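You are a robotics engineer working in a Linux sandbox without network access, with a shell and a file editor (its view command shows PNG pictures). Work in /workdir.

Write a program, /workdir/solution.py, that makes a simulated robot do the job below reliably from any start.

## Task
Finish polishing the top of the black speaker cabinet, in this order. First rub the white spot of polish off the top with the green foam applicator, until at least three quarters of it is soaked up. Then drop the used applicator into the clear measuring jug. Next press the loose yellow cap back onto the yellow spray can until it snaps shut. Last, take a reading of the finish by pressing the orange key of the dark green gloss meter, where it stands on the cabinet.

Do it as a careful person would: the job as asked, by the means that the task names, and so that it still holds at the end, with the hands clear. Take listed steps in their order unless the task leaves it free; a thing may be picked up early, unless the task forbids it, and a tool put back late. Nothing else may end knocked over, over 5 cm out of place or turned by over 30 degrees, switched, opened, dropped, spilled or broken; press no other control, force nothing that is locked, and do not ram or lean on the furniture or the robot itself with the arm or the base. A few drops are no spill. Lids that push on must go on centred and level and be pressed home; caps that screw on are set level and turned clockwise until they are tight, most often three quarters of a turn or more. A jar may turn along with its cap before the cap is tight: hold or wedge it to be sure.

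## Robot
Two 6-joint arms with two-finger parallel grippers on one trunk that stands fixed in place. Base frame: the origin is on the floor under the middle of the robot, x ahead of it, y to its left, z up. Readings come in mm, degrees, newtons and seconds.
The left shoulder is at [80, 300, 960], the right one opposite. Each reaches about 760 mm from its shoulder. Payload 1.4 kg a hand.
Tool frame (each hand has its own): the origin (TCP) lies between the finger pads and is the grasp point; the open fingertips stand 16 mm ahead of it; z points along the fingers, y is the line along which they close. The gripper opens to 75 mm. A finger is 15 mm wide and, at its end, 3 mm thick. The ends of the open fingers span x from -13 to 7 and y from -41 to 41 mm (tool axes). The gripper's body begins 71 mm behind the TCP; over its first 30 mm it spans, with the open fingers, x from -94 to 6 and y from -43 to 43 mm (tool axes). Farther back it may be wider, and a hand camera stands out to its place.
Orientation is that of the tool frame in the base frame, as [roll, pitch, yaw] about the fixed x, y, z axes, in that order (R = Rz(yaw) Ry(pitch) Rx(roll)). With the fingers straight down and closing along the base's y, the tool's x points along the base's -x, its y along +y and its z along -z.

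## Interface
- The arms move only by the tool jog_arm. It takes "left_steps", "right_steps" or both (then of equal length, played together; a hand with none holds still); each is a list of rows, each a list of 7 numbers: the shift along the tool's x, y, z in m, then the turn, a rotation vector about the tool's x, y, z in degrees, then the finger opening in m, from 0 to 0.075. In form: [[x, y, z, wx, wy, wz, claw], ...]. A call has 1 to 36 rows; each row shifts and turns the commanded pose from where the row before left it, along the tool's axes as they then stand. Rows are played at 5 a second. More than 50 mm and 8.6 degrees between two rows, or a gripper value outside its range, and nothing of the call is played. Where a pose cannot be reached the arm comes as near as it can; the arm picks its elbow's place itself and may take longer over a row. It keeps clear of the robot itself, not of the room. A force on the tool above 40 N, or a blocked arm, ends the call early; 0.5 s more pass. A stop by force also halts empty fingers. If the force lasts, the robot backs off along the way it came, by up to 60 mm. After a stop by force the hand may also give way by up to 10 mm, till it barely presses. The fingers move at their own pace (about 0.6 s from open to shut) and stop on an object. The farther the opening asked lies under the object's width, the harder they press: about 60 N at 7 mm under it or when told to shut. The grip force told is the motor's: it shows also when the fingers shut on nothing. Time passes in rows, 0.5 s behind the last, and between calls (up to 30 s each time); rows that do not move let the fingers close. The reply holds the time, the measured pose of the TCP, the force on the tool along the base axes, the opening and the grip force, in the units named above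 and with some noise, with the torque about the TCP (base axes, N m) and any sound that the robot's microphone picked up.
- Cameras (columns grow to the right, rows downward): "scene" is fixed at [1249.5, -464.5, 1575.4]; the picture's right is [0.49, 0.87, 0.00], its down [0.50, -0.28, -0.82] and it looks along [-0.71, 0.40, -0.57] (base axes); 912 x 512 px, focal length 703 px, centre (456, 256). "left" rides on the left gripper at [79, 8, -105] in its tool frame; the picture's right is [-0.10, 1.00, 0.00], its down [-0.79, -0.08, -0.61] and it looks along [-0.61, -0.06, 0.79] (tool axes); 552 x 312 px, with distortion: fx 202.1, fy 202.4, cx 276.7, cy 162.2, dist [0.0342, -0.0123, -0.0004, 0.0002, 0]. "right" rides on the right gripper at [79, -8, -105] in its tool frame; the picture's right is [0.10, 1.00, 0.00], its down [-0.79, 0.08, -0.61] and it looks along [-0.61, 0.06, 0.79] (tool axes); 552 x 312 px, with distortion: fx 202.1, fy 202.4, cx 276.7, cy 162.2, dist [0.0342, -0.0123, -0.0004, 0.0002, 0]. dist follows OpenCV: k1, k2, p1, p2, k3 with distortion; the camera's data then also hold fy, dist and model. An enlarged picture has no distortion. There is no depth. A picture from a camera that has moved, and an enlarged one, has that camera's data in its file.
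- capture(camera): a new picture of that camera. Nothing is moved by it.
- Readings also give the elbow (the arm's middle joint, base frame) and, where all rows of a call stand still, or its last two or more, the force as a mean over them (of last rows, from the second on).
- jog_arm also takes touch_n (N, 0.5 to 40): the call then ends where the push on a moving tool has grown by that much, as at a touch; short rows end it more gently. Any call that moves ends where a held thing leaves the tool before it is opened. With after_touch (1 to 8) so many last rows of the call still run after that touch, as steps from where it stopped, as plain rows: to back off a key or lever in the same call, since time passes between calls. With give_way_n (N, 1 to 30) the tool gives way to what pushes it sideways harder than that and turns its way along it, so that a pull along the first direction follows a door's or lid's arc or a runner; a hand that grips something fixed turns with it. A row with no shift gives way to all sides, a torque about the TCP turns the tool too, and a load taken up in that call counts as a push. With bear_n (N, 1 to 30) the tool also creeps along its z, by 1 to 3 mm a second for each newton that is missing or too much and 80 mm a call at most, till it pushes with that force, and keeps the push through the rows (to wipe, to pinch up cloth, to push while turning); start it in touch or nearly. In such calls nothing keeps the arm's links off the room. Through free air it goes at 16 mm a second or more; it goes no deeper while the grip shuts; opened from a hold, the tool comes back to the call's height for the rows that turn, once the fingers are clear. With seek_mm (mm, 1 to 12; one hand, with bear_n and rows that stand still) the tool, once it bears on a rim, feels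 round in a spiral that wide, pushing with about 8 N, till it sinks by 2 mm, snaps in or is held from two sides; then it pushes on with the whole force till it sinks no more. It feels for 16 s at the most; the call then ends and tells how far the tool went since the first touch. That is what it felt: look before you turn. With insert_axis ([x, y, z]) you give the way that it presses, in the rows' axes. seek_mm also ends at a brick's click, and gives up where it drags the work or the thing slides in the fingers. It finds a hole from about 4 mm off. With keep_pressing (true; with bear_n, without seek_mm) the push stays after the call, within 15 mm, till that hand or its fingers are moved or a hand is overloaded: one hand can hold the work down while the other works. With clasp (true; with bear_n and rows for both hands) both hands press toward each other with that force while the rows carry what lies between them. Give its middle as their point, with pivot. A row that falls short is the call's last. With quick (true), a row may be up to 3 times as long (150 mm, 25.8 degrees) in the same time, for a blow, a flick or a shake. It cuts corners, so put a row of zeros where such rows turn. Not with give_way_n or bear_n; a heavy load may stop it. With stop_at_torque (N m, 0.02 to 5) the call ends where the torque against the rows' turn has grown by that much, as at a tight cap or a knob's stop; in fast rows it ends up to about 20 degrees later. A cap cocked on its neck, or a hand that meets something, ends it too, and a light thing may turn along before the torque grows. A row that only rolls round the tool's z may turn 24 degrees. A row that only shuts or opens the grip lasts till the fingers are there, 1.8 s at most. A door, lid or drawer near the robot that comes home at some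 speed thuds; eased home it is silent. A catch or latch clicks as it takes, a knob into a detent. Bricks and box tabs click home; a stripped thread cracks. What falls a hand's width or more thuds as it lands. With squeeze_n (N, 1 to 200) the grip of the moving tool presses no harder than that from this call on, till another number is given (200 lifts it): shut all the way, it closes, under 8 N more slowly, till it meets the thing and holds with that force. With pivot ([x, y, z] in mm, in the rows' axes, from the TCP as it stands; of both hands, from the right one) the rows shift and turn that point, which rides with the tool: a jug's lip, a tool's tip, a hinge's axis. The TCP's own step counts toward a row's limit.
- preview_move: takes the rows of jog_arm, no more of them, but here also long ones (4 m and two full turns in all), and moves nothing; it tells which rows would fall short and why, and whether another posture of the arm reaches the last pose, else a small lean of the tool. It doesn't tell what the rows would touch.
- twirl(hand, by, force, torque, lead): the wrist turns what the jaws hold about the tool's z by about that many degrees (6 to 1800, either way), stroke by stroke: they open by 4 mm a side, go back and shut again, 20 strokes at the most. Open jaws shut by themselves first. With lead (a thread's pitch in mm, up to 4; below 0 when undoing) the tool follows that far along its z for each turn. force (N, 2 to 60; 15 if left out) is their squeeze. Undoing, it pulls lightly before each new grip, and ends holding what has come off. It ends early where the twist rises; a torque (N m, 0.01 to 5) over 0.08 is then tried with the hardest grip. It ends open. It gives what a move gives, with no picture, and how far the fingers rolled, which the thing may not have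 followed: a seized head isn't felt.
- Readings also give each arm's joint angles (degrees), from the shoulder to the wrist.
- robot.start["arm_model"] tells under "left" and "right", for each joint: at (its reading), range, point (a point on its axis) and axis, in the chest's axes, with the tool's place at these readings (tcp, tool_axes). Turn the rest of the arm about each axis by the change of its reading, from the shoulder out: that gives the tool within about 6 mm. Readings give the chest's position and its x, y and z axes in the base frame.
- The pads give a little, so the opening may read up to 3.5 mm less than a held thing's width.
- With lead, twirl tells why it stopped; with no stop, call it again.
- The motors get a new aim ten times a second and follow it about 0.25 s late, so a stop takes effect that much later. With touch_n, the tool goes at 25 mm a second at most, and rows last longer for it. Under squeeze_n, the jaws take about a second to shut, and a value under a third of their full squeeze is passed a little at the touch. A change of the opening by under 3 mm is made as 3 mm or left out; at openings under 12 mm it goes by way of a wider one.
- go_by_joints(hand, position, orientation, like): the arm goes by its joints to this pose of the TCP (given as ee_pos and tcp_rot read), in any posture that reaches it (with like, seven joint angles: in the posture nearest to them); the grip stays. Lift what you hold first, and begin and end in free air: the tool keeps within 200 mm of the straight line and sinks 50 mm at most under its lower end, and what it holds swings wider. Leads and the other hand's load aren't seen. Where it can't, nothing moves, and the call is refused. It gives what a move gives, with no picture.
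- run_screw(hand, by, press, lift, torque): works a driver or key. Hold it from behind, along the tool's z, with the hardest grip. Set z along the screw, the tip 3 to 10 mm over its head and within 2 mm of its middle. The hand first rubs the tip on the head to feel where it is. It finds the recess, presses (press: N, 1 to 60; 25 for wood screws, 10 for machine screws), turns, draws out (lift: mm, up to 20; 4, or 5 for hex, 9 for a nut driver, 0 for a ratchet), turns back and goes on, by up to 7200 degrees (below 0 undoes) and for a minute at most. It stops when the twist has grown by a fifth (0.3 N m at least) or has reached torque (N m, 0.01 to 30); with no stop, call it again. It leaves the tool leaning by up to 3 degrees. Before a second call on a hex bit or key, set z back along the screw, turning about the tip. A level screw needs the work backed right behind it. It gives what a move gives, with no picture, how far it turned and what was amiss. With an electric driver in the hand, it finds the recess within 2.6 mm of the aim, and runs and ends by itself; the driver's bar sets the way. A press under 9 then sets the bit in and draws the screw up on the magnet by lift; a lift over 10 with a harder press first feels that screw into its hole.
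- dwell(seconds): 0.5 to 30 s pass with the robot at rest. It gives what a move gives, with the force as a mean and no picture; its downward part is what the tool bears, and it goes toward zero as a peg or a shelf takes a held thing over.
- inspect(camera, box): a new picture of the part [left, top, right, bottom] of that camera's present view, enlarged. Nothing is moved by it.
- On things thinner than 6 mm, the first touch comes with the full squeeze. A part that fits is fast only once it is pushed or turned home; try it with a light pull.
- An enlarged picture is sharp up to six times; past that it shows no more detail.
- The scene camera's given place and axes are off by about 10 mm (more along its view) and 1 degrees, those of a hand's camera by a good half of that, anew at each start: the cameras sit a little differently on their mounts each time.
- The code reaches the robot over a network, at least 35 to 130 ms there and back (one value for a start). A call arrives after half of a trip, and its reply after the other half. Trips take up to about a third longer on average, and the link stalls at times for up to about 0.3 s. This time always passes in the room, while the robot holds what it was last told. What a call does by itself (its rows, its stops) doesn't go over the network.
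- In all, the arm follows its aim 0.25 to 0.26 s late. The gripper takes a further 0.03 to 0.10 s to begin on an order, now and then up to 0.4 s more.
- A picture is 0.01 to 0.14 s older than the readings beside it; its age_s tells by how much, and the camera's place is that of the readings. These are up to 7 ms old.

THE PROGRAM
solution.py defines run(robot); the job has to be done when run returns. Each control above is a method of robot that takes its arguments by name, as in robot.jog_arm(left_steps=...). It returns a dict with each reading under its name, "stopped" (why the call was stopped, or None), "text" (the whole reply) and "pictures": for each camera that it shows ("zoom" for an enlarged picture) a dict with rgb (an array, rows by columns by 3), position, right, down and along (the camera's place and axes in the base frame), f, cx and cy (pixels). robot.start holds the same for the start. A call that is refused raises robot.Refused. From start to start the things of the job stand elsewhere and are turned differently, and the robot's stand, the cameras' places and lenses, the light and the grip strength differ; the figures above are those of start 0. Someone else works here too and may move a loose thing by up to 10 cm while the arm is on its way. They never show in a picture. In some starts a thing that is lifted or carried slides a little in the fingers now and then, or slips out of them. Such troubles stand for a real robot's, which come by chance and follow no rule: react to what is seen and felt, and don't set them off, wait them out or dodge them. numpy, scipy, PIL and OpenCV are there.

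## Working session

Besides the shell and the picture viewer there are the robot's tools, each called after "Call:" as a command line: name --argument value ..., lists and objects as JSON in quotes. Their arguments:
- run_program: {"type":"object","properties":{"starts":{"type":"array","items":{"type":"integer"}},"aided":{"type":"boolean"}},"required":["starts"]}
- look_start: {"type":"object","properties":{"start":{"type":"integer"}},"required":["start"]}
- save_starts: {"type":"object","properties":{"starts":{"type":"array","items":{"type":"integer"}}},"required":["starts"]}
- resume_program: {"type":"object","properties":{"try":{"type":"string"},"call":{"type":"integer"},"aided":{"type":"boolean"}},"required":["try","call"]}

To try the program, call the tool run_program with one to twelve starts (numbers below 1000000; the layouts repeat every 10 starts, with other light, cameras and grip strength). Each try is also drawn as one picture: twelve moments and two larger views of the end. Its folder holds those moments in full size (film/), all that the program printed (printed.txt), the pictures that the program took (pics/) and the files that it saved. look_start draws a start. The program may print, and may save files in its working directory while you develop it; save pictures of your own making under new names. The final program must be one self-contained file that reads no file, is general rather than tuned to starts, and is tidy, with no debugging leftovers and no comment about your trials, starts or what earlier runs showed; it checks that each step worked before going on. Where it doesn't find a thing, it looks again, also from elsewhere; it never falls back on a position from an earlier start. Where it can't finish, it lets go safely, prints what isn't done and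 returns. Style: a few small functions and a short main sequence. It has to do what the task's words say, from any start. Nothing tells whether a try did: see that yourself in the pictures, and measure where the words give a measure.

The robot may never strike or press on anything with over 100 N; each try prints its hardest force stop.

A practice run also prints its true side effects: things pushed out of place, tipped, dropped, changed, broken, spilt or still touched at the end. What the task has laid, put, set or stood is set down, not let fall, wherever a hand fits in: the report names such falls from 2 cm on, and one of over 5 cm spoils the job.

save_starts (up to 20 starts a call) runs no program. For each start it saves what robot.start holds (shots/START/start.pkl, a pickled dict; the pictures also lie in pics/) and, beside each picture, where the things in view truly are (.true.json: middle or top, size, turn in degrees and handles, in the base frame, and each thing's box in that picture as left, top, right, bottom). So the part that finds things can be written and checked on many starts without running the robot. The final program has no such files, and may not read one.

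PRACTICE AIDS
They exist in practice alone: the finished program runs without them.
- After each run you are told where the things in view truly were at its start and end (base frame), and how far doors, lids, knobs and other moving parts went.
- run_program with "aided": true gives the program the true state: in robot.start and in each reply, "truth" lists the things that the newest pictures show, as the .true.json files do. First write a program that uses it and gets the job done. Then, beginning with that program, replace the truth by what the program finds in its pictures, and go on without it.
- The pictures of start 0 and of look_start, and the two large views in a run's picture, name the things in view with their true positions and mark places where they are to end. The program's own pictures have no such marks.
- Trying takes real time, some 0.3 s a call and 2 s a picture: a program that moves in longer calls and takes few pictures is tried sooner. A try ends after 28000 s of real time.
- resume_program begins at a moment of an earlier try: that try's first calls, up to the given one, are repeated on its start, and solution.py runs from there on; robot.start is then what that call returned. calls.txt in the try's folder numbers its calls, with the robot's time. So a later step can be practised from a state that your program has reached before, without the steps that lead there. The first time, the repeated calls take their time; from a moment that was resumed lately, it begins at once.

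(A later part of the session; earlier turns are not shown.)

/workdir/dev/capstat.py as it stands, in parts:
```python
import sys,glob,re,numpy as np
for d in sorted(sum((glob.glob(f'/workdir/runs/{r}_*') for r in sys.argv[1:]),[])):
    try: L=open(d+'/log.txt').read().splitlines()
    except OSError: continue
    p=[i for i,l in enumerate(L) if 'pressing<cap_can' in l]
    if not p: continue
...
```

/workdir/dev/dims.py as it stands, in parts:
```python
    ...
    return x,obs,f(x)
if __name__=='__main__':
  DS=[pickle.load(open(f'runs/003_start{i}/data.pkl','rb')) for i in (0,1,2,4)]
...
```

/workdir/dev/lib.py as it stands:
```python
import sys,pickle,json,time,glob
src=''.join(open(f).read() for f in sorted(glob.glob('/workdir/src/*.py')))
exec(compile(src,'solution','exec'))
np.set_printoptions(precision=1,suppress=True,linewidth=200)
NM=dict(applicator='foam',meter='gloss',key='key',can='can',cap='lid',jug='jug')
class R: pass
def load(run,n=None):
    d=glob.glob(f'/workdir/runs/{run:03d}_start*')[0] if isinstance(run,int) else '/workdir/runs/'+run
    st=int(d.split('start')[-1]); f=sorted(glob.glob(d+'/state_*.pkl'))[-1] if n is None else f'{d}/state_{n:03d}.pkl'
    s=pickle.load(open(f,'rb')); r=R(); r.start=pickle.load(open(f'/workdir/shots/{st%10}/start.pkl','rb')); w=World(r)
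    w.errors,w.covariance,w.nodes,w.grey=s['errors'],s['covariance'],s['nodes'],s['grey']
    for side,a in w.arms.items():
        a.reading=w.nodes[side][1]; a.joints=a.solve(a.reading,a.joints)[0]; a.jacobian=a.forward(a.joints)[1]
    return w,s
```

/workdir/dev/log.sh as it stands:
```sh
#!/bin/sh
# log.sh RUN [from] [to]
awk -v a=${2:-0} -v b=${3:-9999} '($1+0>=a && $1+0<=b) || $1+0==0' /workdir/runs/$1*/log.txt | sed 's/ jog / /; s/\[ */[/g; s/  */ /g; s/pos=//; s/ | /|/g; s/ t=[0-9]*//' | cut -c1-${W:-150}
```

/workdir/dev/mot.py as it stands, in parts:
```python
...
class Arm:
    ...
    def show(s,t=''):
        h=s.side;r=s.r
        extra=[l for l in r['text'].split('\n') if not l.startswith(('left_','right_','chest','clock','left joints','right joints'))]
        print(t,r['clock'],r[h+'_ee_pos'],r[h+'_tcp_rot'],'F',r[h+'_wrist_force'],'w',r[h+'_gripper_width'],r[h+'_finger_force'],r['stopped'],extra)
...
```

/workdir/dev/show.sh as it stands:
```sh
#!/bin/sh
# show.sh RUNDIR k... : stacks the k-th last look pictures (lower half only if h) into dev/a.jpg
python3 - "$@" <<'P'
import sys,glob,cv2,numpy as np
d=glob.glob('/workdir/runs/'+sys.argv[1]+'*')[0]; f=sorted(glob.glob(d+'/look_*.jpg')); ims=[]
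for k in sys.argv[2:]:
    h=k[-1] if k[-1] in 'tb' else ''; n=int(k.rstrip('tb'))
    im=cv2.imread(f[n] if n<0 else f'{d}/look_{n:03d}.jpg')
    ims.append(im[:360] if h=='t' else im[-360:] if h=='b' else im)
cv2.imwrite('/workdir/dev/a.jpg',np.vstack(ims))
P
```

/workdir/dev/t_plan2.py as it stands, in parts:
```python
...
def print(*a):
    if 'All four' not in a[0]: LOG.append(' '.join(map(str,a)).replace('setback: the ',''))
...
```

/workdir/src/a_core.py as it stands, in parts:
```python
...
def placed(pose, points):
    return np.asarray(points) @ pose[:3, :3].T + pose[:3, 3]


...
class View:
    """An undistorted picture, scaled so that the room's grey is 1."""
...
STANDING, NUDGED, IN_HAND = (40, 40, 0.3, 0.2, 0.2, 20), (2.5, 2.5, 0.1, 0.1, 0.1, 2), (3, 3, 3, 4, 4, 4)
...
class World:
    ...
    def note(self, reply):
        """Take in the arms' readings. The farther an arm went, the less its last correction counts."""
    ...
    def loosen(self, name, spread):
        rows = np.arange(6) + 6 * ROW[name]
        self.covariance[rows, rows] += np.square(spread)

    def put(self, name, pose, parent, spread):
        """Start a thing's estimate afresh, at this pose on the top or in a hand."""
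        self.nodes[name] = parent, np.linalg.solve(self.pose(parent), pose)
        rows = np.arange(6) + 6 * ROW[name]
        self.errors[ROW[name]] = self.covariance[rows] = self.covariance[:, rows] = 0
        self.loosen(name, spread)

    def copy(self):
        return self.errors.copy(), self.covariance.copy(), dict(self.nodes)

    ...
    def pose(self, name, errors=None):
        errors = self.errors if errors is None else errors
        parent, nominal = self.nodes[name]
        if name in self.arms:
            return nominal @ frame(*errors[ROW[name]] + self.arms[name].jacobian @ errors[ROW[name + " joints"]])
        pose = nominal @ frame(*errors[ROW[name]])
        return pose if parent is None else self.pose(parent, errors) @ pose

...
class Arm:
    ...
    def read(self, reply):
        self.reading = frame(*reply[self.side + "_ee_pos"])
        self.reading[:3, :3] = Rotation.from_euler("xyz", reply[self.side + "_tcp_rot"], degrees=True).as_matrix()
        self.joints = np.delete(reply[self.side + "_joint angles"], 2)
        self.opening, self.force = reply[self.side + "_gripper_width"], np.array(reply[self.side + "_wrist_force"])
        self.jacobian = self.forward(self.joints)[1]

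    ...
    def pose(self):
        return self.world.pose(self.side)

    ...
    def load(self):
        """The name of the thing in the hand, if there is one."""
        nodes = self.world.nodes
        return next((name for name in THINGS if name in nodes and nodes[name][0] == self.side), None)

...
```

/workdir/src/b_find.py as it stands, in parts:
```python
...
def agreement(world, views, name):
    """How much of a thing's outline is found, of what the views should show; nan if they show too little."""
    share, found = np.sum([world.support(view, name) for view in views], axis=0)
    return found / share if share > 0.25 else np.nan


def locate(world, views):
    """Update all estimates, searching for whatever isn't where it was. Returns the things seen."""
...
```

View /workdir/runs/027_start381938/hand.png

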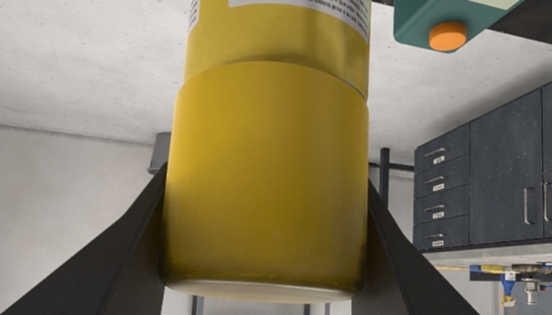

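```bash
cd /workdir && W=200 dev/log.sh 026_start381938 0 122 | grep LOOK | sed 's/LOOK//' | cut -c1-150; dev/show.sh 026_start381938 101b 107b 120b; python3 - <<'EOF'
import pickle,numpy as np,glob
np.set_printoptions(precision=1,suppress=True,linewidth=200)
rows=['scene camera','top','left','left joints','left camera','right','right joints','right camera','applicator','meter','key','can','cap','jug']
for f in sorted(glob.glob('/workdir/runs/026_start381938/state_*.pkl')):
    s=pickle.load(open(f,'rb')); e=s['errors']; sd=np.sqrt(np.diag(s['covariance'])).reshape(-1,6)
    if int(f[-7:-4]) in (14,15,13,85,86,87,88,101,107,113,120) or 80<int(f[-7:-4])<101: print(f[-7:-4],'cam',e[7],'sd',sd[7],'cap',e[12],'can',e[11],'scene',e[0])
EOF
```

```text
 1  app* 1.00 [-15,-3,10]|met* 1.00 [-14,-3,11]|key* 1.00 [-14,-1,11]|can* 0.58 [99,6,11]|jug* 1 [-14,-2,11] top 761.2
 4  app 1.00 [-9,-14,-1]|met 0.85 [-8,-12,1]|key 0.84 [-8,-10,0]|can* 0.59 [105,-3,1]|jug* 1 [-11,-9,0] top 750.4
 13  app 1.00 [1,-10,6]|met 0.81 [-2,-10,7]|key 0.97 [-2,-8,7]|can* 0.81 [-6,-9,7]|cap* 0.93 [-4,-11,7]|jug* 1 [-4,-12,7] top 757.0
 19  app 1.00 [1,-9,6]|met 0.87 [-2,-9,7]|key 0.97 [-2,-8,7]|can 0.68 [-5,-8,7]|cap 0.97 [-3,-10,7]|jug* 1 [2,-10,7] top 756.7
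 27  app 1.00 [1,-9,5]|met 0.95 [-2,-9,6]|key 0.96 [-2,-8,6]|can 0.65 [-5,-8,6]|cap 1.00 [-3,-10,6]|jug* 1 [3,-8,6] top 755.9
 36  app 0.92 [1,-7,5]|met 0.86 [-2,-9,6]|key 0.71 [-2,-7,6]|can 0.70 [-4,-8,6]|cap 0.96 [-3,-10,6]|jug* 1 [3,-9,6] top 755.7
 50  app 0.96 [-1,-8,7]|met 0.85 [-2,-9,6]|key 0.74 [-2,-8,6]|can 0.73 [-4,-8,6]|cap 0.89 [-3,-10,6]|jug* 1 [2,-8,6] top 755.9
 57  app 0.94 [0,-8,6]|met 0.85 [-2,-9,6]|key 0.70 [-2,-8,6]|can 0.70 [-4,-8,6]|cap 0.89 [-3,-10,6]|jug* 1 [3,-8,6] top 755.9
 64  app 0.93 [5,-9,7]|met 1.00 [-1,-10,8]|key 1.00 [-1,-9,7]|can 0.70 [-3,-10,8]|cap 1.00 [-2,-12,7]|jug* 1 [5,-10,8] top 757.6
 76  app 0.05 [5,-11,7]|met 0.98 [-1,-10,8]|key 1.00 [-1,-9,7]|can 0.70 [-3,-10,7]|cap 1.00 [-3,-11,7]|jug* 1 [4,-10,7] top 757.1
 84  app 0.06 [5,-9,8]|met 0.75 [-1,-9,8]|key 1.00 [-1,-7,8]|can 0.17 [-3,-8,8]|cap 1.00 [-3,-10,8]|jug* 1 [4,-8,8] top 758.0
 93  app 0.05 [6,-8,8]|met 0.73 [-1,-8,8]|key 1.00 [-1,-7,8]|can 0.42 [-3,-8,8]|cap 1.00 [-1,-10,7]|jug* 1 [5,-7,8] top 757.6
101  app 0.06 [6,-9,8]|met 0.72 [0,-8,8]|key 1.00 [0,-7,8]|can 0.28 [-3,-8,8]|cap 0.98 [4,-4,3]|jug* 1 [5,-8,8] top 757.7
107  app 0.03 [7,-7,7]|met 0.90 [1,-7,7]|key 1.00 [1,-6,7]|can 0.88 [-1,-7,7]|cap 1.00 [9,-3,3]|jug* 1 [6,-6,7] top 757.1
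113  app 0.03 [6,-8,7]|met 0.86 [0,-8,7]|key 1.00 [0,-7,7]|can 0.85 [-1,-7,7]|cap 0.98 [5,-5,3]|jug* 1 [5,-7,7] top 756.7
120  app 0.05 [6,-9,7]|met 0.86 [0,-8,7]|key 1.00 [0,-7,7]|can 0.85 [-2,-7,7]|cap 0.96 [3,-4,4]|jug* 1 [5,-8,7] top 756.6
013 cam [3.6 0.3 5.4 0.  0.1 0.1] sd [1.  0.9 0.5 0.4 0.4 0.3] cap [-0.1  1.   0.  -0.   0.  -0.1] can [ 2.6 -0.  -0.1 -0.   0.   2.5] scene [ 0.9  5.5  3.6 -1.2  0.3  0.9]
084 cam [3.4 0.3 5.5 0.  0.2 0.1] sd [0.9 0.9 0.5 0.3 0.4 0.3] cap [-0.7  2.5 -0.2 -0.   0.1  0.1] can [ 2.8  2.9 -0.1  0.  -0.5  0.2] scene [ 1.5  7.6  1.7 -1.   0.4  0.9]
093 cam [3.5 0.3 5.5 0.  0.2 0.1] sd [0.9 0.9 0.5 0.3 0.4 0.3] cap [-0.9  3.6 -0.4  0.  -0.   0.4] can [ 2.6  3.3 -0.1  0.  -0.5  0.3] scene [ 2.   7.6  2.1 -1.   0.3  0.9]
101 cam [3.5 0.4 5.3 0.  0.2 0.1] sd [0.9 0.9 0.5 0.3 0.4 0.3] cap [-5.3  5.9 -5.4 -1.5 -2.4 -0.1] can [ 2.6  3.4 -0.1  0.  -0.5  0.3] scene [ 2.2  7.5  1.9 -1.   0.3  0.9]
107 cam [3.5 0.4 5.3 0.  0.2 0.1] sd [0.9 0.9 0.5 0.3 0.4 0.3] cap [-6.1  6.7 -6.3 -2.7 -1.7 -0.2] can [ 2.1  5.3 -0.1  0.1 -0.6 -1. ] scene [ 3.8  7.4  2.4 -1.1  0.3  0.8]
113 cam [3.5 0.4 5.3 0.  0.2 0.1] sd [0.9 0.9 0.5 0.3 0.4 0.3] cap [-3.2  3.  -4.5 -4.7 -3.2  1.6] can [ 2.5  4.8 -0.1  0.1 -0.7 -1.2] scene [ 3.1  7.3  2.6 -1.1  0.3  0.9]
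120 cam [3.5 0.4 5.3 0.  0.2 0.1] sd [0.9 0.9 0.5 0.3 0.4 0.3] cap [-1.9  1.3 -3.6 -5.8 -4.4  2.5] can [ 2.6  4.6 -0.1  0.1 -0.7 -2.1] scene [ 3.   7.1  2.6 -1.1  0.3  0.9]
```

View /workdir/dev/a.jpg

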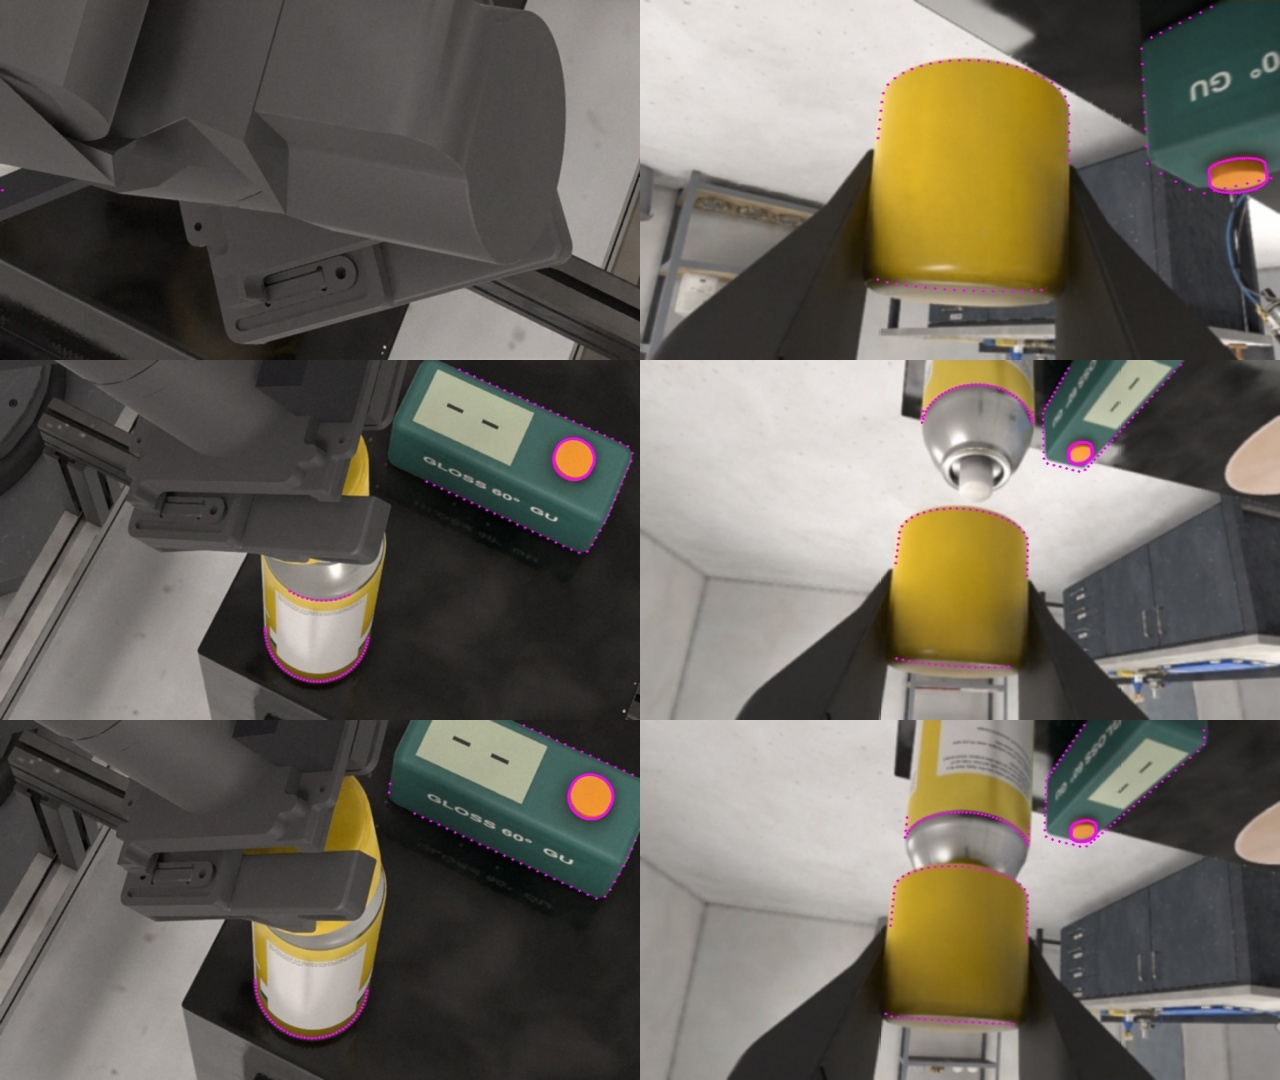

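```bash
cd /workdir && cat runs/026_start381938/pics/135_zoom.json 2>/dev/null | tr -d ' \n' | cut -c1-500; echo; ls runs/026_start381938/pics | grep json | sed -n '60,64p'; sed -n 1,6p runs/026_start381938/texts.txt | cut -c1-100; ls shots | tr '\n' ' '; sed -n 1,25p dev/t_scene.py
```

```text
133_zoom.json
134_zoom.json
139_zoom.json
140_zoom.json
141_zoom.json
5 clock: 4.5
left_ee_pos: [401.0, 301.6, 975.0]
left_tcp_rot: [-179.7, -0.1, -179.9]
left_wrist_force: [-2.2, 0.1, -3.0]
left_wrist_torque: [0.01, -0.04, 0.0]
left_gripper_width: 75.0
0 1 10 11 12 13 14 15 16 17 18 19 2 3 4 5 6 7 8 9 from lib import *
for i in range(20):
    r=R(); r.start=pickle.load(open(f'shots/{i}/start.pkl','rb')); T=json.load(open(f'shots/{i}/pics/000_scene.true.json'))['things']
    w=World(r); v=View('scene',r.start['pictures']['scene'],w.grey['scene']); t0=time.time()
    seen=locate(w,[v]); e={n:w.place(n)[:2]-[t for t in T if NM[n] in t['name']][0]['centre'][:2]+[0,15*(n=='jug')] for n in seen}; m=np.median(list(e.values()),0)
    print(i,set(SOLIDS)-seen or '','worst',round(max(np.linalg.norm(x-m) for x in e.values())),[round(agreement(w,[v],n),2).item() for n in THINGS if n in seen],round(time.time()-t0,1))
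```

Call:
save_starts --starts '[381938]'

```text
shots/381938: start.pkl, pics/000_scene.true.json, pics/000_right.true.json, pics/000_left.true.json
```

```bash
cd /workdir && cat runs/026_start381938/pics/134_zoom.json | tr -d ' \n' | cut -c1-600; echo; cat dev/lib.py; python3 - <<'EOF'
import pickle
s=pickle.load(open('/workdir/runs/026_start381938/state_120.pkl','rb')); print(s['truth']['cap'], s['truth']['can'])
EOF
nproc
```

```text
{"position":[403.5,-243.6,1015.0],"right":[-0.3306,0.9383,-0.1013],"down":[0.1534,0.1593,0.9753],"along":[0.9312,0.3069,-0.1966],"f":281.5,"cx":283.0,"cy":221.7,"age_s":0.043}

import sys,pickle,json,time,glob
src=''.join(open(f).read() for f in sorted(glob.glob('/workdir/src/*.py')))
exec(compile(src,'solution','exec'))
np.set_printoptions(precision=1,suppress=True,linewidth=200)
NM=dict(applicator='foam',meter='gloss',key='key',can='can',cap='lid',jug='jug')
class R: pass
def load(run,n=None):
    d=glob.glob(f'/workdir/runs/{run:03d}_start*')[0] if isinstance(run,int) else '/workdir/runs/'+run
    st=int(d.split('start')[-1]); f=sorted(glob.glob(d+'/state_*.pkl'))[-1] if n is None else f'{d}/state_{n:03d}.pkl'
    s=pickle.load(open(f,'rb')); r=R(); r.start=pickle.load(open(f'/workdir/shots/{st%10}/start.pkl','rb')); w=World(r)
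    w.errors,w.covariance,w.nodes,w.grey=s['errors'],s['covariance'],s['nodes'],s['grey']
    for side,a in w.arms.items():
        a.reading=w.nodes[side][1]; a.joints=a.solve(a.reading,a.joints)[0]; a.jacobian=a.forward(a.joints)[1]
    return w,s
{'name': 'lid', 'centre': [531.0, -204.0, 963.0], 'size': [57.0, 57.0, 52.0], 'yaw': 66.0, 'tilt': 7, 'foot_top_z': [933.0, 993.0]} {'name': 'furniture polish can', 'centre': [537.0, -201.0, 847.0], 'size': [57.0, 57.0, 195.0], 'yaw': 145.0, 'tilt': 0, 'foot_top_z': [750.0, 945.0]}
2
```

```bash
cd /workdir && cat > dev/t_cap.py <<'EOF'
from lib import *
import re,os
def replies(d):
    out={}
    for m in re.finditer(r'^(\d+) clock:.*?(?=^\d+ clock:|\Z)',open(d+'/texts.txt').read(),re.S|re.M):
        r={}
        for l in m.group(0).splitlines():
            k,_,v=l.partition(': ')
            if k.startswith(('left_','right_')): r[k]=json.loads(v)
        out[int(m.group(1))]=r
    return out
def episode(d):
    L=open(d+'/log.txt').read().splitlines(); rep=replies(d)
    p=[i for i,l in enumerate(L) if 'pressing<cap_can' in l]
    if not p: return
    g=[i for i,l in enumerate(L[:p[0]]) if "'squeeze_n': 18" in l][-1]
    if any('DISPL' in l or 'SAY' in l for l in L[g:p[0]]): return
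    num=lambda l:int(l.split()[0]); n0=num([l for l in L[:g] if ' LOOK ' in l][-1]); looks=[num(l) for l in L[g:p[0]] if ' LOOK ' in l]
    pics=sorted(glob.glob(d+'/pics/*_zoom.png')); insp=[n for n in range(1,looks[-1]+1) if n not in rep]
    def pic(n):
        f=pics[insp.index(n)]; q=json.load(open(f[:-3]+'json')); q['rgb']=cv2.imread(f)[...,::-1].copy(); return q
    return n0,num(L[g]),looks,rep,pic
def replay(d,show=None):
    e=episode(d)
    if not e: return
    n0,ng,looks,rep,pic=e
    w,s=load(os.path.basename(d),n0); arm=w.arms['right']; w.note(rep[max(n for n in rep if n<n0)]); w.covariance=s['covariance'].copy(); out=[]
    for n in range(n0+1,looks[-1]+1):
        if n in rep: w.note(rep[n])
        if n==ng: w.put('cap',w.pose('cap'),'right',IN_HAND)
        if n in looks:
            views=[View(c,pic(k),w.grey[c]) for c,k in zip(('scene','right')*2,range(n-3,n+1))]
            LOOSEN(w,['cap'] if n==looks[0] else ['cap','can'])
            seen=locate(w,views); T=pickle.load(open(f'{d}/state_{n:03d}.pkl','rb'))['truth']
            cap,can=w.pose('cap'),w.pose('can'); err=(placed(cap,[0,0,26])-T['cap']['centre'])-(placed(can,[0,0,97.3])-T['can']['centre'])
            out.append((err,np.degrees(np.arccos(cap[2,2])),T['cap']['tilt'],agreement(w,views,'cap')))
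            if show is not None: show.append((w.copy(),views,n))
    return out
def LOOSEN(w,names):
    for name in names: w.loosen(name,NUDGED if w.nodes[name][0]=='top' else IN_HAND)
locate_jug=lambda *a: False
import lib; lib.locate_jug=lambda *a: False
DS=sorted(sum((glob.glob(f'/workdir/runs/{r}_*') for r in ('015','016','017','020','021','022','026')),[]))
def report(verbose=True):
    rows=[]
    for d in DS:
        o=replay(d)
        if o:
            rows.append([np.linalg.norm(o[-1][0][:2]),np.linalg.norm(o[-2][0][:2]),abs(o[-1][1]-o[-1][2]),min(x[3] for x in o)])
            if verbose: print(os.path.basename(d)[:15].ljust(15),' | '.join('%-9s t%2.0f/%d'%(','.join('%d'%round(v) for v in e),t,T) for e,t,T,_ in o),' a%.2f'%rows[-1][3])
    rows=np.array(rows); np.set_printoptions(precision=2); print(len(rows),'mean',rows.mean(0),'max',rows.max(0),'min',rows.min(0))
if __name__=='__main__': report(len(sys.argv)<2)
EOF
cd dev && time python3 t_cap.py
```

```text
015_start0      -1,-1,1   t 2/1 | 1,2,1     t 1/2 | 1,1,1     t 2/2 | 0,1,1     t 1/0  a0.95
015_start11     3,3,-4    t 1/1 | 0,3,1     t 3/1 | 0,1,1     t 1/2 | 1,2,1     t 1/1  a0.87
015_start13     2,5,12    t 5/0 | 0,1,1     t 2/4 | 0,0,1     t 1/3 | 0,1,0     t 1/2  a0.88
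015_start16     1,-1,0    t 4/1 | 0,1,0     t 1/5 | 0,1,0     t 5/6 | 0,1,0     t 1/1  a0.82
015_start2      1,-1,-1   t 4/0 | 2,2,2     t 1/1 | 2,1,1     t 2/2 | 1,1,1     t 1/4  a0.95
015_start3      0,2,0     t 1/1 | 1,3,1     t 2/1 | 0,1,1     t 3/3 | 0,1,1     t 1/1  a0.95
015_start4      1,0,0     t 3/1 | 1,1,2     t 2/2 | 1,1,1     t 0/1 | 0,0,1     t 1/1  a0.90
015_start6      1,-4,0    t 3/0 | 0,0,2     t 1/4 | 0,0,0     t 2/3 | 0,1,0     t 1/1  a0.92
015_start7      3,5,-3    t 1/0 | 0,1,2     t 2/1 | 1,1,1     t 1/0 | 1,1,1     t 1/1  a0.90
015_start8      3,-2,-1   t 4/0 | 0,0,0     t 3/4 | 0,0,0     t 1/1 | 0,0,0     t 0/1  a0.90
015_start9      1,-1,0    t 2/1 | 0,1,1     t 3/2 | 0,1,0     t 4/5 | 0,1,1     t 1/1  a0.76
021_start1      8,5,-5    t 2/1 | 1,2,2     t 3/1 | 0,2,1     t 3/2 | 1,2,1     t 0/1  a0.81
021_start5      0,0,0     t 3/1 | 1,0,1     t 1/3 | 1,1,1     t 3/4 | 0,1,0     t 1/2  a0.97
021_start7      1,3,-1    t 4/0 | 0,2,2     t 1/4 | 1,2,0     t 2/4 | 0,1,1     t 0/3  a0.89
021_start9      1,1,-1    t 6/0 | 1,3,1     t 3/6 | 0,1,1     t 1/2 | 0,1,1     t 0/4  a0.98
022_start0      0,1,0     t 5/0 | 1,3,-1    t 5/5 | 0,2,0     t 3/5 | 0,1,1     t 2/2  a0.91
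022_start2      2,-1,0    t 6/1 | 2,3,0     t 5/4 | 1,1,1     t 1/8 | 1,0,0     t 1/7  a0.81
022_start3      1,1,0     t 2/1 | 2,3,0     t 9/3 | 2,3,0     t 3/5 | 2,2,0     t 0/8  a0.77
022_start9      1,-1,-1   t 7/1 | 0,3,1     t 5/5 | 0,1,1     t 3/2 | 0,1,1     t 2/4  a0.90
026_start381938 7,3,-5    t 3/0 | 10,4,-5   t 2/2 | 6,3,-3    t 3/4 | 5,3,-3    t 1/7  a0.96
20 mean [1.34 1.61 1.88 0.89] max [5.76 6.8  7.87 0.98] min [0.22 0.29 0.09 0.76]
real	0m48.405s
user	1m21.121s
sys	0m0.779s
```

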